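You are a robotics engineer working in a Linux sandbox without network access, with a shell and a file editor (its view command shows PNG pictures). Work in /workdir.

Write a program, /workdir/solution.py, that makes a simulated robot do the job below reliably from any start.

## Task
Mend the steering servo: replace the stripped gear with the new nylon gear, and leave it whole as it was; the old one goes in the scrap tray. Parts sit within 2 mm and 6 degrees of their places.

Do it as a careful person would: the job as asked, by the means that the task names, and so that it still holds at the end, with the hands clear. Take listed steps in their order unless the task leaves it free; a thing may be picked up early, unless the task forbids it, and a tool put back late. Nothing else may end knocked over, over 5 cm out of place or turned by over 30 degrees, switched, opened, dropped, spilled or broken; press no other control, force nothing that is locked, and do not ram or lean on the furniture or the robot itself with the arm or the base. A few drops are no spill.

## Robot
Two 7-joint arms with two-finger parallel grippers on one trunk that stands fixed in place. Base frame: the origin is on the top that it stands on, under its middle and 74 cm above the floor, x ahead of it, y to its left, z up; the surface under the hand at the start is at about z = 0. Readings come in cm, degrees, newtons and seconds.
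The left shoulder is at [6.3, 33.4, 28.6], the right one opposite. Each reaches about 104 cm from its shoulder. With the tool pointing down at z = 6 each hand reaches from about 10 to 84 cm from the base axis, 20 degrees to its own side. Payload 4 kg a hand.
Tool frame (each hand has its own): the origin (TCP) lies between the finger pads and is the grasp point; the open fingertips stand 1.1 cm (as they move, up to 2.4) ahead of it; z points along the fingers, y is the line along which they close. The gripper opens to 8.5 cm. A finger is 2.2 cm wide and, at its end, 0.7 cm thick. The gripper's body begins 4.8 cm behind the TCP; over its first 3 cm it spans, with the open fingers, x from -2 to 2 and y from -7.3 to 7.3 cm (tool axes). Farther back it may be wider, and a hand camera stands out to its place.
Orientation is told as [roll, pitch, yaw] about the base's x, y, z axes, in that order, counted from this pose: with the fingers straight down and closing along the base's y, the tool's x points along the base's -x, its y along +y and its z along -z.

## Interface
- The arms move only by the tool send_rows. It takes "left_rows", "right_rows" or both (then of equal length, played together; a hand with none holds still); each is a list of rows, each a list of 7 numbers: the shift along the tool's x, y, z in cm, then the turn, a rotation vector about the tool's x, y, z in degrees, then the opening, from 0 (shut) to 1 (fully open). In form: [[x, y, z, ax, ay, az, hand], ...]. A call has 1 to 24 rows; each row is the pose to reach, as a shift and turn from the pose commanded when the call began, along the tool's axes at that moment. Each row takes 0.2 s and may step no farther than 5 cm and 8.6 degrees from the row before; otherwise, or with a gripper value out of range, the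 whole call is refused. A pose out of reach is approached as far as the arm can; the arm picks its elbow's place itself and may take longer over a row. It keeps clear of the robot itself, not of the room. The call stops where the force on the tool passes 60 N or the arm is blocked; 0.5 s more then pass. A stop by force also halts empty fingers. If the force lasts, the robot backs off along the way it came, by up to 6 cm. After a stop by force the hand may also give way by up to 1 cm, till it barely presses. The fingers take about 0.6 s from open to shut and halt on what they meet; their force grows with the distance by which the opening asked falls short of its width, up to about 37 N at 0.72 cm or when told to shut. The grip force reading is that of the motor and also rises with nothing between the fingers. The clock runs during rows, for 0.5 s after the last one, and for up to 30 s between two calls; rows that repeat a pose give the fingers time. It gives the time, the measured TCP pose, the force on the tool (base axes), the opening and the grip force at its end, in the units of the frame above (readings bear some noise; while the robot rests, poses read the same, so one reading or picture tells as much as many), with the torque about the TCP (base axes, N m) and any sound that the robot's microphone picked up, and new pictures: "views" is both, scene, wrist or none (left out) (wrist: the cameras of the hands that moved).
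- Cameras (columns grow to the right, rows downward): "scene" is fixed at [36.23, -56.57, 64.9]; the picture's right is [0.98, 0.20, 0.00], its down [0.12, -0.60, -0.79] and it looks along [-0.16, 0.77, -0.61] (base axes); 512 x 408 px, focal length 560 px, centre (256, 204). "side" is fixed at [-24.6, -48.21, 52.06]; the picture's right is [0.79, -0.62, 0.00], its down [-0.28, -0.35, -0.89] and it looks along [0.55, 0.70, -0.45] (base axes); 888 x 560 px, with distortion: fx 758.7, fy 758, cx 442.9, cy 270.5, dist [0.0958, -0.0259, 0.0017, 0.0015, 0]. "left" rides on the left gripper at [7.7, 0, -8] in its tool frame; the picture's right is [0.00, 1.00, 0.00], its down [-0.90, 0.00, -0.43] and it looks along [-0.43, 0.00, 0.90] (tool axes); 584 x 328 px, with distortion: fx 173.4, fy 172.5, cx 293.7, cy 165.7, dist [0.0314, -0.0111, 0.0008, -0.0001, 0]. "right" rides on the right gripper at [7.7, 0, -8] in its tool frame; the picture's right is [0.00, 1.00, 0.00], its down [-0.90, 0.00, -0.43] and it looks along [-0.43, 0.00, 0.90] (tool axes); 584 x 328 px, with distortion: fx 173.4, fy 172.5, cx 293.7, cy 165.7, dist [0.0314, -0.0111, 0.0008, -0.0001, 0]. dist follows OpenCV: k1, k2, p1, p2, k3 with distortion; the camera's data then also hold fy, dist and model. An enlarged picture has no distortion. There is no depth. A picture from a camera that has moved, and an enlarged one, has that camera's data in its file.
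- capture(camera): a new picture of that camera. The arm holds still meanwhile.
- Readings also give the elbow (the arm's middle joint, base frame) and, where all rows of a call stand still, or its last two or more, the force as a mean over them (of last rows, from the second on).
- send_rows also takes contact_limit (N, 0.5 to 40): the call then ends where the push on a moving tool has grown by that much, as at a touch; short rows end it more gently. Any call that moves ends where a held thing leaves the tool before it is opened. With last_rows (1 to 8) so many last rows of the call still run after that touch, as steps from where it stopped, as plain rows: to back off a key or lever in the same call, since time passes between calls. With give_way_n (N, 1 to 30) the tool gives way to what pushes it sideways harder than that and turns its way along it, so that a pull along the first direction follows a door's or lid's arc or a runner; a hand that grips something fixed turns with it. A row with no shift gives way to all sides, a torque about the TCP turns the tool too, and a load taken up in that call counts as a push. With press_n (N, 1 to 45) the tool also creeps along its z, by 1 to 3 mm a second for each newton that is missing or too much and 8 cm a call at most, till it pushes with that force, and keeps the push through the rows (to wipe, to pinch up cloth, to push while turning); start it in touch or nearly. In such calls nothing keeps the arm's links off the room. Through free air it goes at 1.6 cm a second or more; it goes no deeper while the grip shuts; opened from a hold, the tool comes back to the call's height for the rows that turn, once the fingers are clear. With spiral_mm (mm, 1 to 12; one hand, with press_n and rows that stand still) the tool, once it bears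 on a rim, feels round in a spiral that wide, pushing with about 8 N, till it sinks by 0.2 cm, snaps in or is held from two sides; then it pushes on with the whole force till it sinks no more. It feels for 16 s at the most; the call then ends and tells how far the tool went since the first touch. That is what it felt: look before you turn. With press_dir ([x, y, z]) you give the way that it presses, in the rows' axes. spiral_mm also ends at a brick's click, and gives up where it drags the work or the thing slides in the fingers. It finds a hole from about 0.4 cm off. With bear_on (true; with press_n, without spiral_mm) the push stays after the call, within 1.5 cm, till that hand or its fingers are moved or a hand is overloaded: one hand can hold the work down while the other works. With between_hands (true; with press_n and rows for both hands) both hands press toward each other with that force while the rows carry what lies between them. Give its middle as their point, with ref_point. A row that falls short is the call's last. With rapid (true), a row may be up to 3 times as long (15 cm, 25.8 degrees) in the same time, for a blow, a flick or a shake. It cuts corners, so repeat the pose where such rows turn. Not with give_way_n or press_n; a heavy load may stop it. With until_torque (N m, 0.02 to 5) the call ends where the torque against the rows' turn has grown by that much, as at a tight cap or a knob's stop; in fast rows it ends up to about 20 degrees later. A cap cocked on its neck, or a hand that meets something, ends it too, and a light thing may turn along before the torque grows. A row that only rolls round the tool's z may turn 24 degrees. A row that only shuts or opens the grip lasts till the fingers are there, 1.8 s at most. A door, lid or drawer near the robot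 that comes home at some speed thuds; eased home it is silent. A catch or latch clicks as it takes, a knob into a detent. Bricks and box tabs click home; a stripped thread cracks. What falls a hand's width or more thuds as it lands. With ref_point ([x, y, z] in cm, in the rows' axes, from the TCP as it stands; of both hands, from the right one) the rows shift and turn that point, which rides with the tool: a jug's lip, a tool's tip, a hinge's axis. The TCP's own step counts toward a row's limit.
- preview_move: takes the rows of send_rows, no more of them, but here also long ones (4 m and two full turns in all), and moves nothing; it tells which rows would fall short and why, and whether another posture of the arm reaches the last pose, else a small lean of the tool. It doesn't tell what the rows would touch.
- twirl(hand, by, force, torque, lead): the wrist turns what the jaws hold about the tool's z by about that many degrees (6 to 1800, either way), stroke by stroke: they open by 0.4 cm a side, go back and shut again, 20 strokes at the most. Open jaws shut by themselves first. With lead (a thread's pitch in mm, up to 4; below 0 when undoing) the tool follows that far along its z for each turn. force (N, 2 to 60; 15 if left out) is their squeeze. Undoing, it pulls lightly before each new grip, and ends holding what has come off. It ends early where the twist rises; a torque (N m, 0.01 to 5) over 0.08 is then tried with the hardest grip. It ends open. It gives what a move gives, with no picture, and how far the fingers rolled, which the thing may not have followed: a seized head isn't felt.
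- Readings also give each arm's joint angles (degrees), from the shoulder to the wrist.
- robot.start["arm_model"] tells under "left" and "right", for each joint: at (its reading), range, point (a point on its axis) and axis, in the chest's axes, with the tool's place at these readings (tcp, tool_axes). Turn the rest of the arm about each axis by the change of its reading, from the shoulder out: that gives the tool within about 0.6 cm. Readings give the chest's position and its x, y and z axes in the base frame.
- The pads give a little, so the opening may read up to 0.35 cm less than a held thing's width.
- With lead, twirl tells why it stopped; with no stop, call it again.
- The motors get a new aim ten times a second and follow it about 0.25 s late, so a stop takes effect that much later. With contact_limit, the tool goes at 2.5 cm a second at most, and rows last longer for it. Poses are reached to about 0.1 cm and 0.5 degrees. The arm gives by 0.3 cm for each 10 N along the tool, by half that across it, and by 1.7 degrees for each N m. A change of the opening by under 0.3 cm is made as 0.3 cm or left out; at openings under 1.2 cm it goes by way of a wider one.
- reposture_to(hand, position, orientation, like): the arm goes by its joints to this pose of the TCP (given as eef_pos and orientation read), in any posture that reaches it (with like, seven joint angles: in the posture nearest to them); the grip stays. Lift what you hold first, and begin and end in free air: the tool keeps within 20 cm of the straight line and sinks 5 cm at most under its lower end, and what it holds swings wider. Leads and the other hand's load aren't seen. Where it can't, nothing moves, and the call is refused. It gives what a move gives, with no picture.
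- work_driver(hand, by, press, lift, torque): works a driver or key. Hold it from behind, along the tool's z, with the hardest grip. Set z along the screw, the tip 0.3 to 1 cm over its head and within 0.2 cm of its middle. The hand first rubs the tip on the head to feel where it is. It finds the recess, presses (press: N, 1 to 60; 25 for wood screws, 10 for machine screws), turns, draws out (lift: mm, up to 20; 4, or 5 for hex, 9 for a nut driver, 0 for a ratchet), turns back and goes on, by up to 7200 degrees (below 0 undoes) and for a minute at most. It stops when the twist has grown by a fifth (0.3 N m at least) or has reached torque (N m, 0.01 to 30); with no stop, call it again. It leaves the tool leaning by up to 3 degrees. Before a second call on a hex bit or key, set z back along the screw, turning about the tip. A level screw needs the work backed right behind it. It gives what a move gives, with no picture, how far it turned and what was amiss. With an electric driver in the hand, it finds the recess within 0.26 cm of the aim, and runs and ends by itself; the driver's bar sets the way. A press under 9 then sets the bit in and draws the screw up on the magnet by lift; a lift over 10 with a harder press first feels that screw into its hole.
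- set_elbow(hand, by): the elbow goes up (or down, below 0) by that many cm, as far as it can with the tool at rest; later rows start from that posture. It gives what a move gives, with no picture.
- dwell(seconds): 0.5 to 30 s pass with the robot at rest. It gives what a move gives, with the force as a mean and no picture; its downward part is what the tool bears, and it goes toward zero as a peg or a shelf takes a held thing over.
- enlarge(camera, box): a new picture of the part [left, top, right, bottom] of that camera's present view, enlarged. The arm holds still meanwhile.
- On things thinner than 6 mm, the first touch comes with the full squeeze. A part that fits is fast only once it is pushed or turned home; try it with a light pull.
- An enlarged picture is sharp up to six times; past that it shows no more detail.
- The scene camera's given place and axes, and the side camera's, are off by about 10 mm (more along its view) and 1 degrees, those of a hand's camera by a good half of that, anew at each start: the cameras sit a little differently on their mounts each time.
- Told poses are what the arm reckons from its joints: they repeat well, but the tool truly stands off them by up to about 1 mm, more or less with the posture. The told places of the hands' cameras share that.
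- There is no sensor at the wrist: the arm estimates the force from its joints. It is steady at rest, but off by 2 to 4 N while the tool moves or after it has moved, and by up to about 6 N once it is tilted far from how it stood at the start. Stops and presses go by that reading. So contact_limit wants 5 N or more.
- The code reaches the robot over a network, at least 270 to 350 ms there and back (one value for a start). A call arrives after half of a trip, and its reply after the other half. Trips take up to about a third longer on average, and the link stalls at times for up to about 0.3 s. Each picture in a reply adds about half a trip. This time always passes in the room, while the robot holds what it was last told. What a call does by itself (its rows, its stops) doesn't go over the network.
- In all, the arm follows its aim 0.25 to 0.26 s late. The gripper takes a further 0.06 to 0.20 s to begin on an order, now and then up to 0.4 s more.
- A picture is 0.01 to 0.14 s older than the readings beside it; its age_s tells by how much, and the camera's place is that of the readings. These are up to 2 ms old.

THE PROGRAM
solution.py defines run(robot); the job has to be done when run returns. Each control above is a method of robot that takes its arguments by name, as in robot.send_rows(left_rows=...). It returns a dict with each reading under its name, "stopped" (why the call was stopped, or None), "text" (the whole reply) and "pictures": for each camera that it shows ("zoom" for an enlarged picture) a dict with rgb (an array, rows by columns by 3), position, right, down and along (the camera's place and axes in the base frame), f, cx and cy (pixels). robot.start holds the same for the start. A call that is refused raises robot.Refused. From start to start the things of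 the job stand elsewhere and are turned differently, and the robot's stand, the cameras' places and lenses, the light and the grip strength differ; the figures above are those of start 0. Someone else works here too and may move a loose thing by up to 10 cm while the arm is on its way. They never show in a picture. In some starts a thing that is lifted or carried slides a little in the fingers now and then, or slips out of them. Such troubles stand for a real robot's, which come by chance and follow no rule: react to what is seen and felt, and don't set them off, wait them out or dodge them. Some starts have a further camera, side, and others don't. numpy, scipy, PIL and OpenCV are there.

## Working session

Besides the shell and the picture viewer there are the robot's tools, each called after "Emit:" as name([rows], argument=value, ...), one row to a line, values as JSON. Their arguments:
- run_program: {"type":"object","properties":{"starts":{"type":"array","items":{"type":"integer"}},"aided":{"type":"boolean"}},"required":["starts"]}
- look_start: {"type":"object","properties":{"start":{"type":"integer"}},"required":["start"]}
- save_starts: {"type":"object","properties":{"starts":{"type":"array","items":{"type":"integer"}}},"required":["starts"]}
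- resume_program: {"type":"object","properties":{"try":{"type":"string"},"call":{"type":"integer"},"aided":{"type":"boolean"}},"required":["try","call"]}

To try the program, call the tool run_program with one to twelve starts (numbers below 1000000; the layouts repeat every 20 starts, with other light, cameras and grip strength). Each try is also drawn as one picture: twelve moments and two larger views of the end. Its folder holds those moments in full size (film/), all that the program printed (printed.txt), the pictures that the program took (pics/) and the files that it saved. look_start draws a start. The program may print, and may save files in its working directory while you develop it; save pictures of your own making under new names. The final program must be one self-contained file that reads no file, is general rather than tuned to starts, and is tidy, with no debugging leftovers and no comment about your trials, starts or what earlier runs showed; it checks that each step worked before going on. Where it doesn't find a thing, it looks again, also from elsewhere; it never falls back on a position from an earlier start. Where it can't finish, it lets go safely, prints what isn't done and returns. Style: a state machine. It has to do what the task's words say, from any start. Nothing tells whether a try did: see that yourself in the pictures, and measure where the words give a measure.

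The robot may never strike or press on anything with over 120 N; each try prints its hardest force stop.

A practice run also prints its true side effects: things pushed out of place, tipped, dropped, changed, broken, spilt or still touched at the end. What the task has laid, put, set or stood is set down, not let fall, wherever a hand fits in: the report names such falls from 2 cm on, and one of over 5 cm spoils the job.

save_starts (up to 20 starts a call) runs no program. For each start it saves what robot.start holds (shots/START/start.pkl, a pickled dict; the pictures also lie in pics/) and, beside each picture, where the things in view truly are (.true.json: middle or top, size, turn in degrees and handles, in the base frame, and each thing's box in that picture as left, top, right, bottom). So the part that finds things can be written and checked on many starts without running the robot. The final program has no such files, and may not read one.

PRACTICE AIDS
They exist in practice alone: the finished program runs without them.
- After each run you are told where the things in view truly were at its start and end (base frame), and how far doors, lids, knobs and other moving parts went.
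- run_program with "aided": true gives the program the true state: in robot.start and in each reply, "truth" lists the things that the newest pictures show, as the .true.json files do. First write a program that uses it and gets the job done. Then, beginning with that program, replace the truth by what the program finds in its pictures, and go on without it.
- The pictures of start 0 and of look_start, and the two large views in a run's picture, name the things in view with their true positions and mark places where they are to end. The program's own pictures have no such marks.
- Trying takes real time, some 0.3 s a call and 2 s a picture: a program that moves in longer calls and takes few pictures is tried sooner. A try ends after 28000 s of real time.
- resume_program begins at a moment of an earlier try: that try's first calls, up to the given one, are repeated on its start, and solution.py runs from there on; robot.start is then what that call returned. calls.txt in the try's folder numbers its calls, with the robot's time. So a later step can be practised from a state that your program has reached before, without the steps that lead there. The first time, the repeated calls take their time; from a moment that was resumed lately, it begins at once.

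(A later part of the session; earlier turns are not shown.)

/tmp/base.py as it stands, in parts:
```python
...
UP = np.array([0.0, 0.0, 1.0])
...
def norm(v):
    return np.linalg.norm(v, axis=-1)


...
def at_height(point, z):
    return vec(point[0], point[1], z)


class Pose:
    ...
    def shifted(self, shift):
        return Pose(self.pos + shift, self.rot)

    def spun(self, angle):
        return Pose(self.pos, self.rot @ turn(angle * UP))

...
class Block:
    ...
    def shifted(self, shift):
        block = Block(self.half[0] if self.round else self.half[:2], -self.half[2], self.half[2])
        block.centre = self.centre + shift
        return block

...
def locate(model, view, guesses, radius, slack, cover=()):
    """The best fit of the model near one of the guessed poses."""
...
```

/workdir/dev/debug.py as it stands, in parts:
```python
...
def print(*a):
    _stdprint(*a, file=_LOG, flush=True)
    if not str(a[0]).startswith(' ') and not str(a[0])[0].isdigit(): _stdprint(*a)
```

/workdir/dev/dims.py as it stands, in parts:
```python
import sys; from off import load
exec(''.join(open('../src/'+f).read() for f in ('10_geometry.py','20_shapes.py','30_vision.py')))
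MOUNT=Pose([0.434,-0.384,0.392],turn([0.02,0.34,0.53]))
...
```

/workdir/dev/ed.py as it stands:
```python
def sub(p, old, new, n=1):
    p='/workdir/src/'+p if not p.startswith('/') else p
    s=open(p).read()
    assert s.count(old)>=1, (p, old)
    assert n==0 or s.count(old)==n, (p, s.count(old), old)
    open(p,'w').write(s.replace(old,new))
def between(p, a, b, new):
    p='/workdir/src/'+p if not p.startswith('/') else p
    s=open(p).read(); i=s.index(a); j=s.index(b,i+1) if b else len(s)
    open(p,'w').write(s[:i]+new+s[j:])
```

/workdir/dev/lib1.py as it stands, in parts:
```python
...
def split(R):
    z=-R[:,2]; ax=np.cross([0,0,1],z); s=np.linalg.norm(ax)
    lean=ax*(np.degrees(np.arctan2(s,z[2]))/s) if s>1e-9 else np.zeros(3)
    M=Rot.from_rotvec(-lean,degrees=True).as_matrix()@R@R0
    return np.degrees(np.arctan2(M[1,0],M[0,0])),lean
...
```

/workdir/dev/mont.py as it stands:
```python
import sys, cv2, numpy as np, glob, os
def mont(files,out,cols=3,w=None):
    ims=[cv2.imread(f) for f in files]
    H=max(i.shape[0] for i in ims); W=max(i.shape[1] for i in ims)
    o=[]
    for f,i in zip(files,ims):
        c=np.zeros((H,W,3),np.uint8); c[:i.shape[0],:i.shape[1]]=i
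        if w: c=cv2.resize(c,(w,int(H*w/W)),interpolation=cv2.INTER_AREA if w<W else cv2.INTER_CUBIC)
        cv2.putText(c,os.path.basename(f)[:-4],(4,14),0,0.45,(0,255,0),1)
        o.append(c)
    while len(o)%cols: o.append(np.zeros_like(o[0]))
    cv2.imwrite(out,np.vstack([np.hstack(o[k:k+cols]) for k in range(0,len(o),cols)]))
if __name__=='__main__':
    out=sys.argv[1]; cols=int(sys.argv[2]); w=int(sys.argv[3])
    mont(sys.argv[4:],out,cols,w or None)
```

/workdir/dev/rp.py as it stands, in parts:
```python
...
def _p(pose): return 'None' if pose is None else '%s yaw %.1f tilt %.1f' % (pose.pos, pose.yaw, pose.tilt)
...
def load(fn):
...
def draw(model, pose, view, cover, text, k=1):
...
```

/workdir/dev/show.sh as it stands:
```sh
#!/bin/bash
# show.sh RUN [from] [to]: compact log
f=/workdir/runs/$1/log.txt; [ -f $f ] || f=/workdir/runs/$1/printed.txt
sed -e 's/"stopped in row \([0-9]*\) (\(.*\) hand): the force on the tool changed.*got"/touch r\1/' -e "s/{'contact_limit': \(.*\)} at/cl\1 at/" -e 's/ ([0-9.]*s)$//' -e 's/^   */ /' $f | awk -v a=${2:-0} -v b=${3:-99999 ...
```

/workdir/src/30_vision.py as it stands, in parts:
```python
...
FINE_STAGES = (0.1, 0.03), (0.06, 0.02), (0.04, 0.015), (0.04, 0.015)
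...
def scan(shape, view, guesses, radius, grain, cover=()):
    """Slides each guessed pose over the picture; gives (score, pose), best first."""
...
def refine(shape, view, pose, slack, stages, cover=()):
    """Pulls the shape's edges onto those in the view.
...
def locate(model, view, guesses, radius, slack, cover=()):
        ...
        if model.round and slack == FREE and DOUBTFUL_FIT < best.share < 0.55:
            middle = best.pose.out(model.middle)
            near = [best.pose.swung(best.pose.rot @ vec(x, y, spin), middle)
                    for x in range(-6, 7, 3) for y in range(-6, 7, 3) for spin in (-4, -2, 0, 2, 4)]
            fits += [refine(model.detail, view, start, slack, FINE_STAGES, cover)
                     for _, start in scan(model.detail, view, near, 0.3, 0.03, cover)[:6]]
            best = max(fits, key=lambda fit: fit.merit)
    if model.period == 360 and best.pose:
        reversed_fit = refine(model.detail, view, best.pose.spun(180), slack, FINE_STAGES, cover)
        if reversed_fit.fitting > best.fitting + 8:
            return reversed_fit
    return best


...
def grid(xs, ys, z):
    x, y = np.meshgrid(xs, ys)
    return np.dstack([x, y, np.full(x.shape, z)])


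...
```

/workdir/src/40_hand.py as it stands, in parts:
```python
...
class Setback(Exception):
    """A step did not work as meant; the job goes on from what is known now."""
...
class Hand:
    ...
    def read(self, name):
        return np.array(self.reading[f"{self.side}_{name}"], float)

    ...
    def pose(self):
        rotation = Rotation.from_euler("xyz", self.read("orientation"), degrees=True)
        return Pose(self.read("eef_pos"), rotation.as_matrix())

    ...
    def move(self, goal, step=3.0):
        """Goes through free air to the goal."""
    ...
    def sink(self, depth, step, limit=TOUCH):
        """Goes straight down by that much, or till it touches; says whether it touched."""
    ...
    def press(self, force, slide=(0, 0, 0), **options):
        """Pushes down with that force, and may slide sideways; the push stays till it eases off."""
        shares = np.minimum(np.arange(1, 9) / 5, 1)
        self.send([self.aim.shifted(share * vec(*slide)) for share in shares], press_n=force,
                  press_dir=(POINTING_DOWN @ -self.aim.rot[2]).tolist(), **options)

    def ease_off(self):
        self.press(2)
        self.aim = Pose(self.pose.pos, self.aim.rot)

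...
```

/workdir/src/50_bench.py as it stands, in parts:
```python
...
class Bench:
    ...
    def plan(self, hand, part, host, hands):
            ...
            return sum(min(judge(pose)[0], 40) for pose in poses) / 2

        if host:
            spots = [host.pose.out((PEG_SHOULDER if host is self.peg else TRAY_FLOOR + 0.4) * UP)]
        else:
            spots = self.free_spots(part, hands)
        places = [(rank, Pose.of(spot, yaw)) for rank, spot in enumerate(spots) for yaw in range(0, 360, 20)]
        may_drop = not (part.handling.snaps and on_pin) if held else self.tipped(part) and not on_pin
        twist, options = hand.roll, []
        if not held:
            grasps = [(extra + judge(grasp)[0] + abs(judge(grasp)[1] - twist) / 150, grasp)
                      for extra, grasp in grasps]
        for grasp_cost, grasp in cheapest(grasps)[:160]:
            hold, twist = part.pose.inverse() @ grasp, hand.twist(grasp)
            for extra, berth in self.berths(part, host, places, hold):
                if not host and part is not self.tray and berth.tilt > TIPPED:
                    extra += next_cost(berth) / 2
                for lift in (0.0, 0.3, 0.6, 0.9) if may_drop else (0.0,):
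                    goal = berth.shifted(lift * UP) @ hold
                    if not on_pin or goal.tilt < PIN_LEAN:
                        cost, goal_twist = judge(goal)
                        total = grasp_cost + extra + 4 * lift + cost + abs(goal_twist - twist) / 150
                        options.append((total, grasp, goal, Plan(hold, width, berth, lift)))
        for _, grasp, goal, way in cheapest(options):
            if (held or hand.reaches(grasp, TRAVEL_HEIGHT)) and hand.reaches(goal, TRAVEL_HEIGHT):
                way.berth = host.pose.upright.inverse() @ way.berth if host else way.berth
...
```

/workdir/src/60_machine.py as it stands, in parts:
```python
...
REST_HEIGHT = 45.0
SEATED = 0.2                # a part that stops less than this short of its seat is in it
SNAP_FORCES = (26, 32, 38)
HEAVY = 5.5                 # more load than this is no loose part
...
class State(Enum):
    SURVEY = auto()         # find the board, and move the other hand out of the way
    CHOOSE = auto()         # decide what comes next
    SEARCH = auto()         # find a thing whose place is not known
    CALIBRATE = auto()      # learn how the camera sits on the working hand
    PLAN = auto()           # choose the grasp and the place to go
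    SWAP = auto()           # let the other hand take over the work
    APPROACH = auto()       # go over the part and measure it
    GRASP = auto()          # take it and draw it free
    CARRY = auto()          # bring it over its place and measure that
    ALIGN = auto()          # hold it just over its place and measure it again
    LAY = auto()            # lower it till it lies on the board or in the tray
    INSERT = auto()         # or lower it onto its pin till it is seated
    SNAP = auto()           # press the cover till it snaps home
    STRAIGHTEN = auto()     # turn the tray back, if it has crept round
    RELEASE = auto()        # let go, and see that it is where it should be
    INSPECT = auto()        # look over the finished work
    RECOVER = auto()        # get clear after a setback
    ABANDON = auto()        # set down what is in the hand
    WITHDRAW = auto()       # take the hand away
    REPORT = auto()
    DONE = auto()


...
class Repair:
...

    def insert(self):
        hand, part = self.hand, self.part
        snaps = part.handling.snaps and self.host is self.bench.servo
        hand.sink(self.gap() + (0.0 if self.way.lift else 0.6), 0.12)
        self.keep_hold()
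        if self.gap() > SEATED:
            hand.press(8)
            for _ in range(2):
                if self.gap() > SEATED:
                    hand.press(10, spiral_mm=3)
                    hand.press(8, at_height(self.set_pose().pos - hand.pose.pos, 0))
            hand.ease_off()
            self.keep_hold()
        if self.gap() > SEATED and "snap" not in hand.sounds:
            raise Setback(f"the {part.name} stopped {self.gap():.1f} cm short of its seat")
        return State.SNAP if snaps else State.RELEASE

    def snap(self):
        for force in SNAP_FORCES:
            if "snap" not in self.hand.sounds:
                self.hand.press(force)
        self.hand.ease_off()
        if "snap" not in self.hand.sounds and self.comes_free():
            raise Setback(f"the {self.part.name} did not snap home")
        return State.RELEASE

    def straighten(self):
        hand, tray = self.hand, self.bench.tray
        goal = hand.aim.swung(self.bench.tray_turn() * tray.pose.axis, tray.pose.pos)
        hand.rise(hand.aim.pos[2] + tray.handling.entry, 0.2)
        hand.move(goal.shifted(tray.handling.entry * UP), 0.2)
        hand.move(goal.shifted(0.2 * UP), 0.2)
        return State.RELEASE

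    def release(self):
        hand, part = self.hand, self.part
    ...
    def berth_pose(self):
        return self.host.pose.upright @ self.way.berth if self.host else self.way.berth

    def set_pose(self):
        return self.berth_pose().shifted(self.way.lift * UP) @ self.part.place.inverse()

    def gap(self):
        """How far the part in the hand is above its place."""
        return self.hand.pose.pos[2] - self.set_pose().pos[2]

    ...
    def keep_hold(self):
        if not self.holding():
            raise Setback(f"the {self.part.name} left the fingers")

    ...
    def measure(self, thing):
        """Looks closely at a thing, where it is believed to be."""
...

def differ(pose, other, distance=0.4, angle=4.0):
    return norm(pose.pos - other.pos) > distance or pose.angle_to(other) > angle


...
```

```bash
cd /workdir && for d in runs/030_*; do echo $d; grep PROBE $d/log.txt | sed -e 's/  */ /g' -e 's/PROBE //' | cut -c1-230; done
```

```text
runs/030_start102
 output gear [1. 0.] low-high [ 0.05 -0.02] dyaw 0.03 hover err [ 0.03 -0.09] | d 0.24 [ 0.31 -0.02]>[ 0.26 -0.05] g 1.39; d 0.20 [ 0.19 -0.02]>[ 0.1 -0.03] g 1.12;
 output gear [-1. 0.] low-high [-0.01 0.04] dyaw 0.35 hover err [-0.03 -0.04] | d 0.16 [-0.14 -0.03]>[-0.21 -0.04] g 1.41; d 0.12 [-0.17 -0.04]>[-0.08 -0.01] g 1.07;
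 output gear [0. 1.] low-high [0.01 0.01] dyaw 0.39 hover err [ 0.01 -0.02] | d 0.08 [-0. 0.08]>[-0.06 0.09] g 1.35; d 0.04 [0.06 0.04]>[ 0. -0.03] g 1.05;
 output gear [ 0. -1.] low-high [-0.01 -0.04] dyaw 0.20 hover err [-0.02 -0.04] | d 0.16 [ 0.01 -0.22]>[-0.04 -0.2 ] g 1.40; d 0.12 [-0.01 -0.17]>[-0.01 -0.06] g 1.08;
 gear cover [1. 0.] low-high [ 0.19 -0.07] dyaw -1.44 hover err [0.04 0.04] | d 0.16 [ 0.18 -0.03]>[ 0.13 -0.02] g 0.45; d 0.12 [0.17 0.01]>[ 0.07 -0. ] g 0.15;
runs/030_start109
 output gear [1. 0.] low-high [-0.01 -0.02] dyaw -0.10 hover err [-0.02 -0.05] | d 0.12 [0.17 0.02]>[ 0.14 -0. ] g 1.44; d 0.08 [ 0.06 -0.04]>[ 0. -0.04] g 1.10;
 output gear [-1. 0.] low-high [-0.02 -0.01] dyaw -0.04 hover err [-0.04 -0. ] | d 0.04 [-0.05 -0.03]>[-0.08 -0.03] g 1.37; d 0.00 [-0.02 -0. ]>[ 0.01 -0.05] g 1.00;
 output gear [0. 1.] low-high [0.03 0. ] dyaw -0.07 hover err [0. 0.01] | d 0.12 [-0.04 0.15]>[-0.03 0.15] g 1.41; d 0.08 [-0.04 0.01]>[0.01 0.01] g 1.06;
 output gear [ 0. -1.] low-high [-0.01 0.01] dyaw -0.01 hover err [-0.04 0.05] | d 0.08 [ 0.02 -0.11]>[ 0.01 -0.1 ] g 1.42; d 0.04 [ 0.04 -0.1 ]>[ 0.01 -0. ] g 1.01;
 gear cover [1. 0.] low-high [ 0.07 -0.07] dyaw -0.25 hover err [-0.04 0.04] | d 0.12 [0.05 0.06]>[ 0.08 -0. ] g 0.46; d 0.08 [0.1 0.01]>[ 0.05 -0.01] g 0.12;
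runs/030_start112
 output gear [1. 0.] low-high [0. 0.] dyaw -0.10 hover err [-0.01 0.05] | d 0.20 [ 0.22 -0.02]>[0.24 0.03] g 1.35; d 0.16 [0.07 0.04]>[0.07 0.02] g 1.14;
 output gear [-1. 0.] low-high [-0.01 0. ] dyaw -0.13 hover err [-0.01 0.05] | d 0.04 [-0.05 0. ]>[ 0. -0.03] g 1.27; d 0.00 [-0. -0.02]>[ 0.03 -0.03] g 1.11;
 output gear [0. 1.] low-high [0. 0.01] dyaw -0.06 hover err [-0.03 0.02] | d 0.16 [0.04 0.15]>[-0.01 0.15] g 1.40; d 0.12 [0.01 0.18]>[0.04 0.04] g 1.05;
 output gear [ 0. -1.] low-high [ 0. -0.] dyaw -0.29 hover err [-0.01 -0.04] | d 0.12 [-0. -0.14]>[ 0.07 -0.14] g 1.35; d 0.08 [ 0.03 -0.03]>[ 0.04 -0.05] g 1.05;
runs/030_start134
 output gear [1. 0.] low-high [-0.03 -0.02] dyaw 0.14 hover err [ 0.01 -0.03] | d 0.12 [ 0.14 -0.03]>[ 0.13 -0.01] g 1.46; d 0.08 [ 0.14 -0.01]>[ 0.03 -0.05] g 1.09;
 output gear [-1. 0.] low-high [0.02 0. ] dyaw 0.17 hover err [0.01 0.02] | d 0.16 [-0.17 -0.07]>[-0.11 -0.06] g 1.41; d 0.12 [-0.12 -0.08]>[-0.06 -0.03] g 1.02;
 output gear [0. 1.] low-high [-0.03 -0.01] dyaw 0.09 hover err [ 0.01 -0.02] | d 0.08 [-0.02 0.05]>[-0.04 0.04] g 1.39; d 0.04 [0.01 0.05]>[-0.03 -0.03] g 1.09;
 output gear [ 0. -1.] low-high [-0.01 -0.02] dyaw -0.18 hover err [ 0.01 -0. ] | d 0.20 [-0.01 -0.22]>[ 0. -0.22] g 1.41; d 0.16 [ 0. -0.24]>[-0. -0.12] g 1.05;
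runs/030_start136
 output gear [1. 0.] low-high [-0.03 0.02] dyaw -0.18 hover err [ 0.01 -0.05] | d 0.16 [ 0.17 -0.03]>[ 0.15 -0.05] g 1.36; d 0.12 [0.1 0.01]>[ 0.06 -0.04] g 1.06;
 output gear [-1. 0.] low-high [-0.06 0.01] dyaw -0.63 hover err [-0.01 -0.03] | d 0.16 [-0.19 -0.02]>[-0.2 0.01] g 1.42; d 0.12 [-0.11 -0.01]>[-0.09 -0.06] g 1.09;
 output gear [0. 1.] low-high [ 0.01 -0.03] dyaw -0.05 hover err [ 0.04 -0.02] | d 0.08 [-0.03 0.09]>[-0.03 0.08] g 1.38; d 0.04 [-0.07 0.03]>[ 0.02 -0.01] g 1.03;
 output gear [ 0. -1.] low-high [0.05 0.07] dyaw 0.22 hover err [-0.03 0.01] | d 0.04 [ 0.03 -0.09]>[ 0.01 -0.15] g 1.41; d 0.00 [-0.09 -0.04]>[-0.03 0. ] g 1.06;
 gear cover [1. 0.] low-high [ 0.3 -0. ] dyaw 0.20 hover err [0.02 0.02] | d 0.20 [0.25 0.02]>[ 0.22 -0. ] g 0.42; d 0.16 [0.16 0.06]>[0.14 0. ] g 0.11;
 gear cover [-1. 0.] low-high [ 0.19 -0.01] dyaw 0.33 hover err [-0.08 0. ] | d 0.04 [-0.09 0.02]>[-0.05 0.04] g 0.42; d 0.00 [ 0.02 -0.08]>[ 0.05 -0.03] g 0.09;
 gear cover [0. 1.] low-high [ 0.21 -0.03] dyaw -0.15 hover err [-0.02 -0.01] | d 0.08 [0.01 0.13]>[-0.02 0.06] g 0.42; d 0.04 [ 0.04 -0.01]>[ 0.05 -0.01] g 0.14;
runs/030_start137
 output gear [1. 0.] low-high [0.04 0. ] dyaw 0.15 hover err [0.04 0.06] | d 0.16 [0.22 0.06]>[0.19 0.01] g 1.40; d 0.12 [0.13 0.08]>[ 0.07 -0. ] g 1.07;
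 output gear [-1. 0.] low-high [0.03 0.01] dyaw 0.04 hover err [0.02 0.06] | d 0.08 [-0.11 0.08]>[-0.06 -0.01] g 1.41; d 0.04 [-0.03 0.01]>[-0.01 0.03] g 1.11;
 output gear [0. 1.] low-high [0.03 0.02] dyaw 0.12 hover err [-0.04 0.02] | d 0.08 [-0.03 0.18]>[-0.07 0.12] g 1.41; d 0.04 [-0.01 0.13]>[-0.03 0.04] g 1.02;
 output gear [ 0. -1.] low-high [ 0.05 -0.05] dyaw -0.20 hover err [-0.01 0.1 ] | d 0.16 [-0.02 -0.14]>[-0.04 -0.13] g 1.39; d 0.12 [ 0.05 -0.1 ]>[ 0.02 -0.04] g 1.07;
 gear cover [1. 0.] low-high [-0.01 -0.05] dyaw 0.38 hover err [-0.03 0.01] | d -0.08 [-0.07 0.01]>[-0.13 0.01] g 0.47; d -0.12 [-0.1 0. ]>[-0.1 -0.01] g 0.47;
 gear cover [-1. 0.] low-high [-0.01 -0.05] dyaw 0.10 hover err [ 0.01 -0.01] | d -0.08 [ 0.02 -0.02]>[0.03 0.04] g 0.44; d -0.12 [0.05 0.01]>[0.11 0.05] g 0.46;
 gear cover [0. 1.] low-high [-0. -0.01] dyaw -0.56 hover err [-0.07 0.02] | d -0.08 [-0.04 -0.03]>[-0.04 -0.07] g 0.89; d -0.12 [ 0.01 -0.12]>[ 0.02 -0.11] g 0.55;
 gear cover [ 0. -1.] low-high [-0.04 -0.02] dyaw -0.45 hover err [-0.03 0.01] | d 0.24 [-0.02 -0.31]>[-0.01 -0.24] g 0.45; d 0.20 [-0.01 -0.24]>[ 0.04 -0.16] g 0.17;
runs/030_start138
 output gear [1. 0.] low-high [0.02 0. ] dyaw 0.15 hover err [0. 0.06] | d 0.16 [0.11 0.04]>[0.18 0.06] g 1.44; d 0.12 [0.15 0.07]>[ 0.06 -0.04] g 1.03;
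 output gear [-1. 0.] low-high [-0.01 -0.02] dyaw -0.13 hover err [-0.06 0.01] | d 0.08 [-0.09 0.03]>[-0.1 0.02] g 1.41; d 0.04 [-0.07 -0.03]>[-0.01 -0.03] g 1.08;
 output gear [0. 1.] low-high [-0.03 0.01] dyaw -0.22 hover err [0. 0.02] | d 0.12 [0.02 0.18]>[-0. 0.11] g 1.42; d 0.08 [-0. 0.12]>[-0.03 0.01] g 1.07;
 output gear [ 0. -1.] low-high [-0.03 0.01] dyaw -0.07 hover err [-0.01 0.02] | d 0.24 [-0.01 -0.28]>[-0.06 -0.19] g 1.45; d 0.20 [ 0.01 -0.15]>[-0.01 -0.08] g 1.11;
 gear cover [1. 0.] low-high [-0.11 0.07] dyaw 177.69 hover err [-0.07 0.03] | d 0.12 [0.08 0.02]>[0.06 0.01] g 0.46; d 0.08 [ 0.1 -0.02]>[0.06 0.02] g 0.12;
runs/030_start142
 output gear [1. 0.] low-high [-0.01 -0.02] dyaw 0.06 hover err [ 0.04 -0.03] | d 0.24 [0.27 0.02]>[ 0.18 -0.02] g 1.36; d 0.20 [0.22 0.03]>[ 0.11 -0.01] g 1.23;
 output gear [-1. 0.] low-high [0.01 0.01] dyaw 0.12 hover err [0.03 0.03] | d 0.08 [-0.07 -0.05]>[-0.09 -0.04] g 1.38; d 0.04 [0.01 0.04]>[0.01 0.04] g 1.07;
 output gear [0. 1.] low-high [-0.08 0.01] dyaw -0.02 hover err [0.01 0.02] | d 0.12 [-0.01 0.17]>[-0.04 0.13] g 1.43; d 0.08 [0.03 0.07]>[-0.05 0.01] g 1.07;
 output gear [ 0. -1.] low-high [-0.01 0. ] dyaw 0.08 hover err [-0.03 0. ] | d 0.08 [ 0.04 -0.13]>[ 0.03 -0.11] g 1.40; d 0.04 [ 0.01 -0.01]>[-0.01 -0.04] g 1.05;
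```

```bash
cd /workdir && python dev/mont.py /tmp/m.png 4 480 shots/18/pics/000_right.png shots/18/pics/000_side.png shots/0/pics/000_right.png shots/0/pics/000_side.png shots/3/pics/000_right.png shots/5/pics/000_right.png shots/9/pics/000_right.png shots/12/pics/000_right.png 2>&1 | tail -1; ls shots/18/pics
```

```text
000_left.json
000_left.png
000_left.true.json
000_right.json
000_right.png
000_right.true.json
000_scene.json
000_scene.png
000_scene.true.json
000_side.json
000_side.png
000_side.true.json
```

View /tmp/m.png

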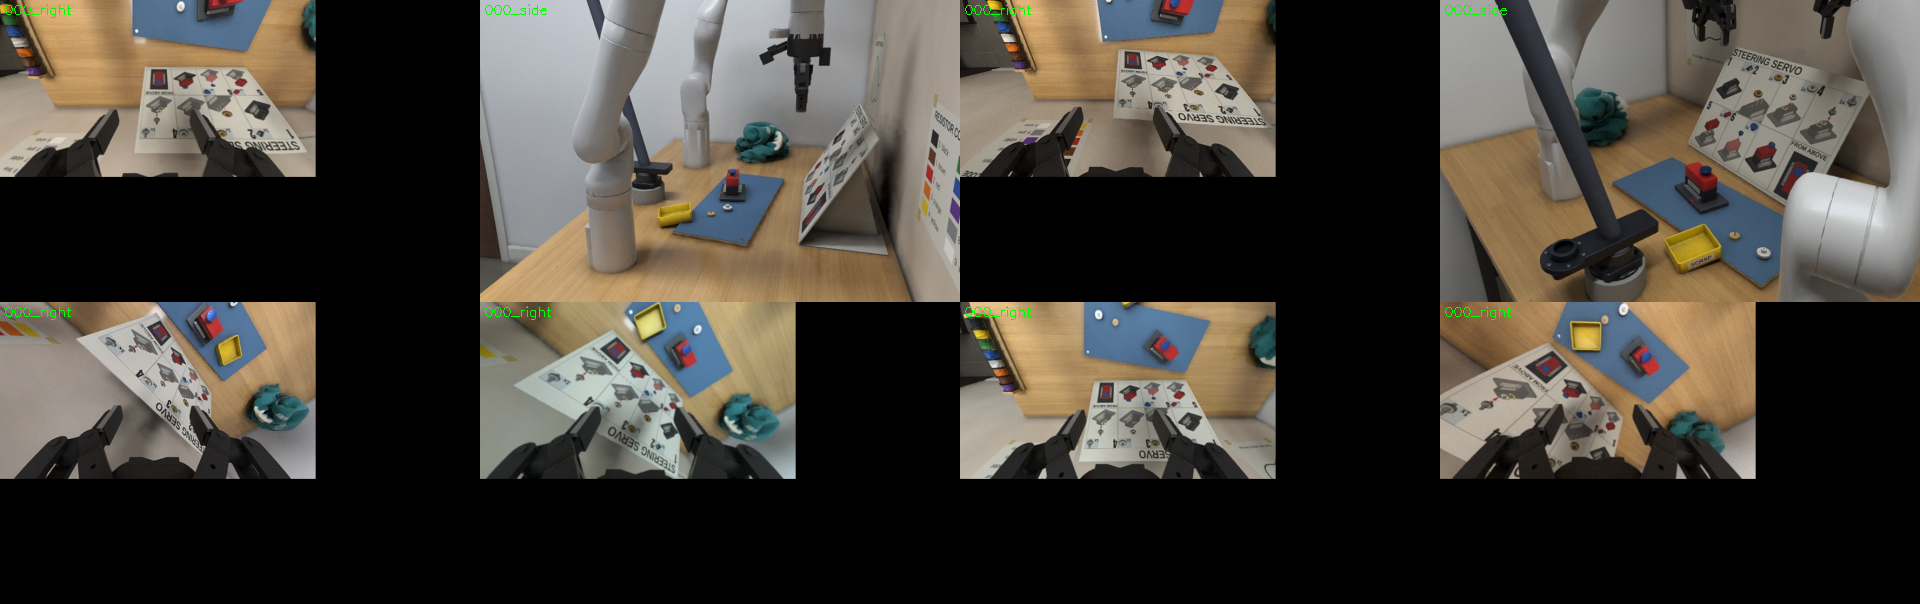

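```bash
cd /workdir && dev/show.sh 029_start143 255 450 | cut -c1-200; cat dev/rp.py; cat dev/regress.py
```

```text
 257.0 INSERT right nylon gear -> servo
 send cl6.0 at [26.74 -4.55  8.1 ] err [-0.03  0.03  0.63] F [-1.2 -0.1  2.2] w 2.28 [touch r3]
 263.2 RELEASE right nylon gear -> servo
 L054 n=1 share 0.63 [26.9  -4.28  1.1 ] yaw -136.0 tilt 0.0
 L055 n=1 share 0.85 [26.95 -4.23  5.57] yaw -32.7 tilt 0.2
 nylon gear in servo: [-0.05 -0.    4.4 ] yaw 103.3 tilt 0.0 
 267.9 PLAN right output gear -> servo
 grasp [16.02  0.53  3.93] yaw 141.7 tilt 28.0 berth [22.72  4.31  1.59] yaw -67.4 tilt 57.0 goal [22.54  4.25  3.85] yaw -160.0 tilt 29.6 lift 0.0
 267.9 APPROACH right output gear -> None
 L056 n=1 share 0.54 [17.54 -0.84  2.79] yaw -128.1 tilt 114.1
 L057 n=1 share 0.71 [17.58 -0.8   2.81] yaw -127.6 tilt 114.6
 296.8 GRASP right output gear -> None
 send cl6.0 at [16.01  0.37  3.93] err [ 0.01 -0.03  0.01] F [-3.3 -0.6  1.4] w 3.43 
 307.8 CARRY right output gear -> None
 L058 n=1 share 0.70 [22.63  4.33 12.86] yaw -71.0 tilt 56.8
 output gear in hand: [-1.16 -0.02 -1.98] yaw 89.3 tilt 86.4 [-0.43 86.43  0.  ]
 312.9 ALIGN right output gear -> None
 L059 n=1 share 0.75 [22.75  4.29  4.55] yaw -67.6 tilt 56.8
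 output gear in hand: [-1.15  0.   -1.99] yaw 89.4 tilt 86.2 [-0.62 86.24  0.  ]
 318.2 LAY right output gear -> None
 send cl6.0 at [22.7   4.41  4.26] err [ 0.05 -0.01 -0.04] F [-1.6 -0.7  1.7] w 2.21 
 send cl6.0 at [22.69  4.45  3.78] err [0.04 0.03 1.88] F [-2.1 -1.4  4.2] w 2.21 [touch r8]
 324.0 RELEASE right output gear -> None
 L060 n=1 share 0.67 [22.83  4.43  1.49] yaw -64.9 tilt 55.1
 328.9 PLAN right output gear -> servo
 grasp [21.25  3.78  3.97] yaw -157.7 tilt 35.0 berth [25.67 -5.46  5.5 ] yaw -42.5 tilt 0.0 goal [26.38 -4.76  8.33] yaw -135.4 tilt 20.1 lift 0.0
 328.9 APPROACH right output gear -> servo
 L061 n=1 share 0.55 [22.85  4.29  1.43] yaw -68.4 tilt 56.0
 L062 n=1 share 0.65 [22.81  4.34  1.4 ] yaw -69.2 tilt 55.7
 338.0 PLAN right output gear -> servo
 grasp [21.19  3.67  3.99] yaw -157.6 tilt 35.0 berth [25.67 -5.46  5.5 ] yaw -52.5 tilt 0.0 goal [26.46 -4.82  8.33] yaw -140.9 tilt 20.7 lift 0.0
 338.0 APPROACH right output gear -> servo
 L063 n=1 share 0.54 [22.83  4.29  1.38] yaw -69.0 tilt 55.9
 L064 n=1 share 0.64 [22.8   4.33  1.37] yaw -68.6 tilt 55.5
 346.5 GRASP right output gear -> servo
 send cl6.0 at [21.23  3.69  3.97] err [ 0.05  0.01 -0.02] F [-2.7  1.5  1.5] w 3.43 
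 357.3 CARRY right output gear -> servo
 L065 n=1 share 0.64 [26.87 -4.25  1.1 ] yaw -136.5 tilt 0.0
 L066 n=1 share 0.67 [25.61 -5.47 12.17] yaw -51.8 tilt 0.1
 output gear in hand: [ 0.05 -0.03 -3.2 ] yaw 88.8 tilt 20.5 [ 0.21 20.5  -0.  ]
 361.6 ALIGN right output gear -> servo
 L067 n=1 share 0.69 [25.6  -5.41  7.5 ] yaw -53.1 tilt 0.4
 output gear in hand: [ 0.06 -0.06 -3.16] yaw 88.6 tilt 20.2 [ 0.   20.18 -0.  ]
 366.7 INSERT right output gear -> servo
 send cl6.0 at [26.6  -4.73  8.96] err [0.03 0.01 1.15] F [-0.5  0.6  4.1] w 2.21 [touch r15]
 send {'press_n': 8, 'press_dir': [0.34661453688250854, 0.00040134669428008217, 0.9380075701946938]} at [26.6 -4.7  8.9] err [ 0.03  0.04 -0.06] F [-1.3  0.   7.3] w 2.21 
 send {'press_n': 10, 'press_dir': [0.34661453688250854, 0.00040134669428008217, 0.9380075701946938], 'spiral_mm': 3} at [26.57 -4.7   8.39] err [-0.    0.04 -0.57] F [-1.1 -0.6  4.7] w 2.21 ['the rig
 send {'press_n': 8, 'press_dir': [0.3534748437792571, -0.003265309030078864, 0.9354383317847136]} at [26.58 -4.69  8.43] err [0.01 0.06 0.04] F [-1.7 -1.   7.8] w 2.21 
 send {'press_n': 2, 'press_dir': [0.3534748437792571, -0.003265309030078864, 0.9354383317847136]} at [26.56 -4.69  8.53] err [-0.01  0.06  0.14] F [-1.5 -0.3  2.9] w 2.21 
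 386.4 RELEASE right output gear -> servo
 L068 n=1 share 0.59 [26.86 -4.28  1.1 ] yaw -136.6 tilt 0.0
 L069 n=1 share 0.78 [25.65 -5.41  5.52] yaw -50.7 tilt 0.3
 output gear in servo: [ 1.68 -0.01  4.4 ] yaw 86.0 tilt 0.0 
 390.8 PLAN right gear cover -> servo
 grasp [ 18.75 -13.83   3.9 ] yaw -139.9 tilt 0.0 berth [27.01 -4.14  5.18] yaw -136.6 tilt 0.0 goal [27.01 -4.14  7.98] yaw -136.6 tilt 0.0 lift 0.0
 390.8 APPROACH right gear cover -> servo
 L070 n=1 share 0.88 [ 18.76 -13.81   1.13] yaw -139.9 tilt 0.3
 L071 n=1 share 0.33 [ 17.99 -13.15   1.11] yaw -138.6 tilt 7.7
 L072 n=728 share 0.38 [ 20.82 -15.75   4.6 ] yaw -115.8 tilt 177.1
APPROACH: the gear cover is not where it was
 399.5 RECOVER right gear cover -> servo
 408.0 SEARCH right gear cover -> servo
 L073 n=360 share 0.41 [ 19.49 -14.61   5.13] yaw -56.1 tilt 85.9
 L074 n=360 share 0.86 [ 20.22 -16.59   1.21] yaw -139.3 tilt 1.6
 421.2 PLAN right gear cover -> servo
 grasp [ 20.09 -16.71   3.96] yaw -139.3 tilt 12.0 berth [27.01 -4.14  5.18] yaw -136.6 tilt 0.0 goal [26.92 -4.22  8.04] yaw -136.6 tilt 12.0 lift 0.0
 421.2 APPROACH right gear cover -> servo
 L075 n=1 share 0.91 [ 20.17 -16.56   1.15] yaw -139.3 tilt 1.3
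 L076 n=1 share 0.91 [ 20.15 -16.57   1.12] yaw -139.2 tilt 0.9
 428.6 GRASP right gear cover -> servo
 send cl6.0 at [ 20.05 -16.68   3.99] err [ 0.01 -0.    0.06] F [-2.3 -1.1  1.6] w 4.62 
 send  at [ 20.06 -16.71   3.98] err [ 0.02 -0.03  0.05] F [-2.1 -1.7  5.8] w 3.54 
 441.0 CARRY right gear cover -> servo
 L077 n=1 share 0.56 [26.93 -4.28  1.1 ] yaw -136.7 tilt 0.0
 L078 n=1 share 0.87 [24.75 -6.25 11.11] yaw -136.4 tilt 0.4
 gear cover in hand: [-0.66 -0.06 -2.85] yaw 0.2 tilt 12.1 [-0.37 12.07  0.  ]
 444.1 ALIGN right gear cover -> servo
 L079 n=1 share 0.83 [27.09 -4.17  9.33] yaw -136.4 tilt 0.1
 gear cover in hand: [-0.61 -0.11 -2.85] yaw 0.4 tilt 12.2 [-0.4  12.19  0.  ]
 448.5 INSERT right gear cover -> servo
 send cl6.0 at [27.09 -4.26  8.51] err [-0.04 -0.05  0.98] F [-1.8 -1.5  4.1] w 3.54 [touch r15]
 send {'press_n': 8, 'press_dir': [0.21037273858782998, -0.007479824914188945, 0.97759263657124]} at [27.1  -4.25  8.5 ] err [-0.03 -0.04 -0.01] F [-2.5 -1.9  8.4] w 3.54 
 send {'press_n': 10, 'press_dir': [0.21037273858782998, -0.007479824914188945, 0.97759263657124], 'spiral_mm': 3} at [26.98 -4.27  8.1 ] err [-0.15 -0.06 -0.41] F [-1.3 -0.5  9.7] w 3.47 ['the right 
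 send {'press_n': 8, 'press_dir': [0.21037273858782998, -0.007479824914188945, 0.97759263657124]} at [27.03 -4.25  8.1 ] err [-0.26 -0.1  -0.41] F [-2.6 -1.6  7.9] w 3.47 
 send {'press_n': 2, 'press_dir': [0.21037273858782998, -0.007479824914188945, 0.97759263657124]} at [27.07 -4.28  8.2 ] err [-0.22 -0.13 -0.31] F [-4.5 -1.6  2. ] w 3.47 
import glob,pickle,json,sys,time
exec(''.join(open(f).read() for f in sorted(glob.glob('/workdir/src/*.py'))))
np.set_printoptions(precision=2,suppress=True,linewidth=200)
def P(t): return Pose(*t) if t is not None else None
def _p(pose): return 'None' if pose is None else '%s yaw %.1f tilt %.1f' % (pose.pos, pose.yaw, pose.tilt)
def BL(c):
    out=[]
    for f,bs in c:
        L=[]
        for r,h,ce in bs:
            b=Block(1.0,0,1); b.round,b.half,b.centre=r,h,ce; L.append(b)
        out.append((P(f),L))
    return out
B=Bench()
def load(fn):
    d=pickle.load(open(fn,'rb'))
    told=P(d['told'])
    v=View(dict(rgb=cv2.imdecode(d['rgb'],1),position=told.pos,right=told.rot[:,0],down=told.rot[:,1],along=told.rot[:,2],f=d['f'],cx=d['centre'][0]+.5,cy=d['centre'][1]+.5),cover=BL(d['vcover']))
    v.pose=P(d['pose'])
    for p in B.parts:
        p.host,p.place=(B.servo,p.home) if p.name in d['seated'] else (None,None)
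    th=next(t for t in B.things if t.name==d['name'])
    d.update(view=v,thing=th,model=B.appearance(th),guesses=[P(g) for g in d['guesses']],cover=BL(d['cover']),result=P(d['result']))
    return d
def draw(model, pose, view, cover, text, k=1):
    im = cv2.resize(view.rgb,None,fx=k,fy=k,interpolation=cv2.INTER_CUBIC)
    if pose is not None:
        p, d, idx = model.detail.seen(pose, view, cover); m = Match(model.detail, pose, view, 0.04, 0.015, cover)
        ok = set(m.index[np.abs(m.errors(pose)) < 1.2]) if len(m.index) else set()
        if len(p):
            px, n = view.normals(pose.out(p), d @ pose.rot.T); px=(px+.5)*k-.5
            for q, nn, i in zip(px, n, idx):
                t = vec(nn[1], -nn[0]) * 1.2*k
                cv2.line(im, tuple(((q - t) * 16).astype(int)), tuple(((q + t) * 16).astype(int)), (0, 255, 0) if i in ok else (255, 0, 255), 1, cv2.LINE_AA, 4)
    cv2.putText(im, text, (4, im.shape[0]-7), 0, 0.5, (255, 255, 0), 1)
    return im
if __name__=='__main__':
    for fn in sys.argv[1:]:
        d=load(fn); t=time.time(); f=locate(d['model'],d['view'],d['guesses'],d['radius'],d['slack'],d['cover'])
        dd = 9 if f.pose is None or d['result'] is None else norm(f.pose.pos-d['result'].pos)
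        if len(sys.argv)<12 or dd>0.05 or abs(f.share-d['share'])>0.06: print(fn[-22:],d['name'],'n',len(d['guesses']),'was %.2f'%d['share'],_p(d['result']),'| now %.2f'%f.share,_p(f.pose),'%.1fs'%(time.time()-t))
import os; os.environ['OMP_NUM_THREADS']='1'; os.environ['OPENBLAS_NUM_THREADS']='1'
exec(open('/workdir/dev/rp.py').read().split("if __name__")[0])
cv2.setNumThreads(1)
from multiprocessing import Pool
def one(fn):
    d=load(fn)
    if d['name'] in ('scrap tray','peg'): return None
    f=locate(d['model'],d['view'],d['guesses'],d['radius'],d['slack'],d['cover']); r=d['result']
    m=d['thing'].model.middle
    dd=9 if f.pose is None or r is None else norm(f.pose.out(m)-r.out(m)); da=99 if dd==9 else np.degrees(np.arccos(min(1,f.pose.axis@r.axis)))
    return dict(fn=fn,name=d['name'],held=d['held']==d['name'],n=len(d['guesses']),was=d['share'],now=f.share,dd=dd,da=da,p=_p(f.pose),q=_p(r))
files=[f for p in sys.argv[1:] for f in sorted(glob.glob('/workdir/runs/%s*/L*.pkl'%p))]
R=[r for r in Pool(os.cpu_count()).map(one,files,8) if r]
json.dump(R,open('/tmp/regress.json','w'))
for key in sorted({(r['name'],r['held']) for r in R}):
    S=[r for r in R if (r['name'],r['held'])==key and r['was']>0.42]
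    if S: print(key,len(S),'was %.2f now %.2f min %.2f'%(np.mean([r['was'] for r in S]),np.mean([r['now'] for r in S]),min(r['now'] for r in S)),'dd50 %.3f dd95 %.3f'%tuple(np.percentile([r['dd'] for r in S],[50,95])))
for r in R:
    if (r['was']>0.42)!=(r['now']>0.42) or r['was']>0.42 and (r['dd']>0.25 or r['da']>3): print(r['fn'][14:-4],r['name'],'H'*r['held'],r['n'],'%.2f -> %.2f'%(r['was'],r['now']),'dd %.2f da %.1f'%(r['dd'],r['da']),r['p'])
```

```bash
cd /workdir && cat > /tmp/tap.py <<'E'
import numpy as np
rng=np.random.default_rng(0)
g=np.linspace(-0.3,0.3,41); O=np.stack(np.meshgrid(g,g),-1).reshape(-1,2); n=lambda v:np.linalg.norm(v,axis=-1)
def sim(sp,sw,k,win,sv,bias,N=1500):
    T=[]
    for _ in range(N):
        c=rng.normal(0,sv,2)+bias; odds=np.exp(-.5*(n(O)/sp)**2)
        for t in range(1,31):
            p=O[odds.argmax()]+rng.normal(0,.038,2)
            if (n(p-c)<win if win>0.06 else np.abs(p-c).max()<win): break
            odds=odds*(1-k*np.exp(-.5*(n(O-p)/sw)**2))
        T.append(t)
    T=np.array(T); return 'mean %.1f >8 %.3f >12 %.3f'%(T.mean(),(T>8).mean(),(T>12).mean())
for sp,sw,k in ((.1,.05,1),(.07,.05,1),(.07,.05,.7),(.07,.04,1),(.1,.04,.8),(.05,.05,.9),(.07,.06,.9),(.1,.05,.6)):
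    print(sp,sw,k,'| gear',sim(sp,sw,k,.08,.045,0),'| gear bad',sim(sp,sw,k,.08,.09,0),'| cover',sim(sp,sw,k,.05,.045,np.array([.04,0])),'| cover bad',sim(sp,sw,k,.05,.08,np.array([.04,0])))
E
python /tmp/tap.py
```

```text
0.1 0.05 1 | gear mean 1.7 >8 0.001 >12 0.000 | gear bad mean 5.3 >8 0.193 >12 0.107 | cover mean 5.0 >8 0.164 >12 0.094 | cover bad mean 8.1 >8 0.335 >12 0.219
0.07 0.05 1 | gear mean 1.8 >8 0.007 >12 0.003 | gear bad mean 5.9 >8 0.215 >12 0.133 | cover mean 4.3 >8 0.134 >12 0.054 | cover bad mean 8.3 >8 0.343 >12 0.225
0.07 0.05 0.7 | gear mean 1.9 >8 0.011 >12 0.003 | gear bad mean 6.5 >8 0.233 >12 0.162 | cover mean 3.9 >8 0.107 >12 0.046 | cover bad mean 8.8 >8 0.359 >12 0.237
0.07 0.04 1 | gear mean 1.8 >8 0.008 >12 0.001 | gear bad mean 6.7 >8 0.255 >12 0.169 | cover mean 4.0 >8 0.118 >12 0.049 | cover bad mean 8.8 >8 0.366 >12 0.247
0.1 0.04 0.8 | gear mean 1.8 >8 0.007 >12 0.001 | gear bad mean 5.9 >8 0.215 >12 0.141 | cover mean 4.1 >8 0.119 >12 0.049 | cover bad mean 8.6 >8 0.344 >12 0.247
0.05 0.05 0.9 | gear mean 1.9 >8 0.011 >12 0.004 | gear bad mean 6.6 >8 0.251 >12 0.165 | cover mean 4.0 >8 0.112 >12 0.055 | cover bad mean 9.2 >8 0.373 >12 0.268
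0.07 0.06 0.9 | gear mean 1.7 >8 0.003 >12 0.000 | gear bad mean 5.7 >8 0.218 >12 0.125 | cover mean 4.6 >8 0.145 >12 0.074 | cover bad mean 8.2 >8 0.335 >12 0.225
0.1 0.05 0.6 | gear mean 1.8 >8 0.009 >12 0.001 | gear bad mean 5.8 >8 0.213 >12 0.130 | cover mean 4.3 >8 0.137 >12 0.067 | cover bad mean 8.5 >8 0.358 >12 0.232
```

```bash
cd /workdir && cp -r src dev/src_before_taps && python - <<'E'
import sys; sys.path.insert(0,'/workdir/dev')
from ed import *
sub('60_machine.py','''SEATED = 0.2                # a part that stops less than this short of its seat is in it
''','''SEATED = 0.28               # a part that stops less than this short of its seat is in it
MOST_TAPS = 8
''')
sub('60_machine.py','''    INSERT = auto()         # or lower it onto its pin till it is seated
''','''    INSERT = auto()         # or lower it onto its pin, again and again where it is caught
    FEEL = auto()           # feel for its seat under a light push
    VERIFY = auto()         # see that it is seated, before it is let go
''')
between('60_machine.py','    def insert(self):','    def snap(self):','''    def insert(self):
        hand, goal, misses = self.hand, self.set_pose(), []
        for _ in range(MOST_TAPS):
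            if misses:
                hand.move(goal.shifted(likeliest_offset(misses) + (self.gap() + 0.45) * UP), 0.15)
            hand.sink(self.gap() + (0.0 if self.way.lift else 0.6), 0.12)
            self.keep_hold()
            if self.gap() < SEATED:
                return State.VERIFY
            misses.append(at_height(hand.pose.pos - goal.pos, 0))
        return State.FEEL

    def feel(self):
        hand = self.hand
        hand.press(8)
        for _ in range(2):
            if self.gap() > SEATED - 0.1:
                hand.press(10, spiral_mm=3)
                hand.press(8, at_height(self.set_pose().pos - hand.pose.pos, 0))
        hand.ease_off()
        self.keep_hold()
        return State.VERIFY

    def verify(self):
        part = self.part
        if "snap" in self.hand.sounds:
            return State.RELEASE
        if self.gap() > SEATED:
            raise Setback(f"the {part.name} stopped {self.gap():.1f} cm short of its seat")
        self.measure(part)
        if differ(self.hand.pose, self.set_pose(), angle=10.0):
            raise Setback(f"the {part.name} came down beside its seat")
        return State.SNAP if part.handling.snaps and self.host is self.bench.servo else State.RELEASE

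''')
sub('60_machine.py','''def differ(pose''','''def likeliest_offset(misses):
    """Where a seat is most likely to be, given the offsets at which a part has missed it."""
    steps = np.linspace(-0.3, 0.3, 41)
    offsets = grid(steps, steps, 0.0).reshape(-1, 3)
    odds = np.exp(-0.5 * (norm(offsets) / 0.09) ** 2)
    for miss in misses:
        odds *= 1 - 0.8 * np.exp(-0.5 * (norm(offsets - miss) / 0.05) ** 2)
    return offsets[odds.argmax()]


def differ(pose''')
sub('60_machine.py','''        if differ(self.hand.pose, self.set_pose(), angle=10.0):''','''        if differ(part.pose, self.berth_pose().shifted(self.way.lift * UP), angle=10.0):''')
sub('50_bench.py','''for lift in (0.0, 0.3, 0.6, 0.9) if may_drop else (0.0,):''','''for lift in lifts:''')
sub('50_bench.py','''        twist, options = hand.roll, []
''','''        lifts = np.arange(0, 0.7 if on_pin else 1.0, 0.3) if may_drop else (0.0,)
        twist, options = hand.roll, []
''')
sub('30_vision.py','''        reversed_fit = refine(model.detail, view, best.pose.spun(180), slack, FINE_STAGES, cover)
        if reversed_fit.fitting > best.fitting + 8:
            return reversed_fit
''','''        for _, start in scan(model.detail, view, [best.pose.spun(180)], 0.6, 0.03, cover):
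            reversed_fit = refine(model.detail, view, start, slack, FINE_STAGES, cover)
            if reversed_fit.fitting > best.fitting + 8:
                return reversed_fit
''')
E
python dev/rp.py runs/029_start141/L00[1-7].pkl; ls runs/029_start141/pics | head; cat runs/029_start141/pics/$(ls runs/029_start141/pics | grep zoom | grep json | head -1)
```

```text
/029_start141/L001.pkl servo n 60 was 0.67 [35.06 23.35  1.55] yaw 16.0 tilt 1.7 | now 0.67 [35.06 23.35  1.55] yaw 16.0 tilt 1.7 0.5s
/029_start141/L002.pkl servo n 3 was 0.54 [35.08 23.48  1.57] yaw 16.2 tilt 0.2 | now 0.71 [34.73 23.37  1.54] yaw -163.7 tilt 0.5 0.2s
/029_start141/L003.pkl servo n 3 was 0.54 [35.09 23.62  1.11] yaw 16.2 tilt 0.2 | now 0.71 [34.74 23.51  1.08] yaw -163.7 tilt 0.5 0.2s
/029_start141/L004.pkl servo n 3 was 0.46 [34.59 24.2   1.23] yaw 15.8 tilt 2.6 | now 0.46 [34.59 24.2   1.23] yaw 15.8 tilt 2.6 0.2s
/029_start141/L005.pkl servo n 3 was 0.55 [35.6  24.09  1.02] yaw 16.2 tilt 1.5 | now 0.71 [35.25 23.99  0.98] yaw -163.7 tilt 1.9 0.2s
/029_start141/L006.pkl servo n 3 was 0.46 [35.41 24.02  1.12] yaw 15.7 tilt 1.2 | now 0.46 [35.41 24.02  1.12] yaw 15.7 tilt 1.2 0.2s
/029_start141/L007.pkl servo n 3 was 0.80 [35.07 23.97  0.93] yaw -163.9 tilt 1.6 | now 0.75 [35.06 23.99  0.98] yaw -163.8 tilt 1.5 0.2s
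000_left.json
000_left.png
000_right.json
000_right.png
000_scene.json
000_scene.png
000_side.json
000_side.png
007_zoom.json
007_zoom.png
{"position": [13.43, 13.06, 35.99], "right": [-0.23, 0.9732, -0.0023], "down": [0.8786, 0.2086, 0.4296], "along": [0.4185, 0.0968, -0.9031], "f": 158.0, "cx": 295.7, "cy": 167.8, "age_s": 0.019}
```

```bash
cd /workdir && cat > /tmp/t.py <<'E'
exec(open('/workdir/dev/rp.py').read().split("if __name__")[0])
ims=[]
for k in (1,4,2):
    d=load('/workdir/runs/029_start141/L%03d.pkl'%k); m,v=d['model'],d['view']; r=d['result']
    f0=refine(m.detail,v,r,d['slack'],FINE_STAGES,d['cover']); print(k,'wrong',f0.fitting,f0.visible,_p(f0.pose))
    f=locate(m,v,[r.spun(180)],1.0,d['slack'],d['cover']); print('  locate rev',f.fitting,f.visible,_p(f.pose))
    for _,s in scan(m.detail,v,[r.spun(180)],0.6,0.03,d['cover']):
        f=refine(m.detail,v,s,d['slack'],FINE_STAGES,d['cover']); print('  scan rev',f.fitting,f.visible,_p(f.pose))
    g=refine(m.outline,v,r.spun(180),d['slack'],((.6,.15),(.3,.1),(.15,.08)),d['cover']); g=refine(m.detail,v,g.pose,d['slack'],FINE_STAGES,d['cover']); print('  coarse rev',g.fitting,g.visible,_p(g.pose))
    ims.append(np.hstack([draw(m,f0.pose,v,d['cover'],'wrong'),draw(m,f.pose,v,d['cover'],'scan'),draw(m,g.pose,v,d['cover'],'coarse')]))
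cv2.imwrite('/tmp/m.png',np.vstack(ims)[...,::-1])
E
python /tmp/t.py
```

```text
1 wrong 293 428 [35.06 23.35  1.55] yaw 16.0 tilt 1.8
  locate rev 375 421 [34.83 23.28  1.54] yaw -164.0 tilt 0.5
  scan rev 306 425 [34.91 23.31  1.54] yaw -164.1 tilt 1.6
  coarse rev 374 421 [34.83 23.28  1.53] yaw -164.0 tilt 0.5
4 wrong 132 283 [34.58 24.2   1.22] yaw 15.8 tilt 2.6
  locate rev 244 301 [34.45 24.07  1.11] yaw -163.9 tilt 0.3
  scan rev 131 287 [34.21 24.09  1.22] yaw -164.2 tilt 2.4
  coarse rev 121 300 [34.6  24.16  1.27] yaw -164.0 tilt 0.9
2 wrong 190 341 [35.08 23.48  1.56] yaw 16.2 tilt 0.2
  locate rev 262 360 [34.74 23.37  1.54] yaw -163.7 tilt 0.5
  scan rev 261 359 [34.73 23.37  1.54] yaw -163.7 tilt 0.5
  coarse rev 172 359 [35.07 23.47  1.56] yaw -163.8 tilt 0.1
```

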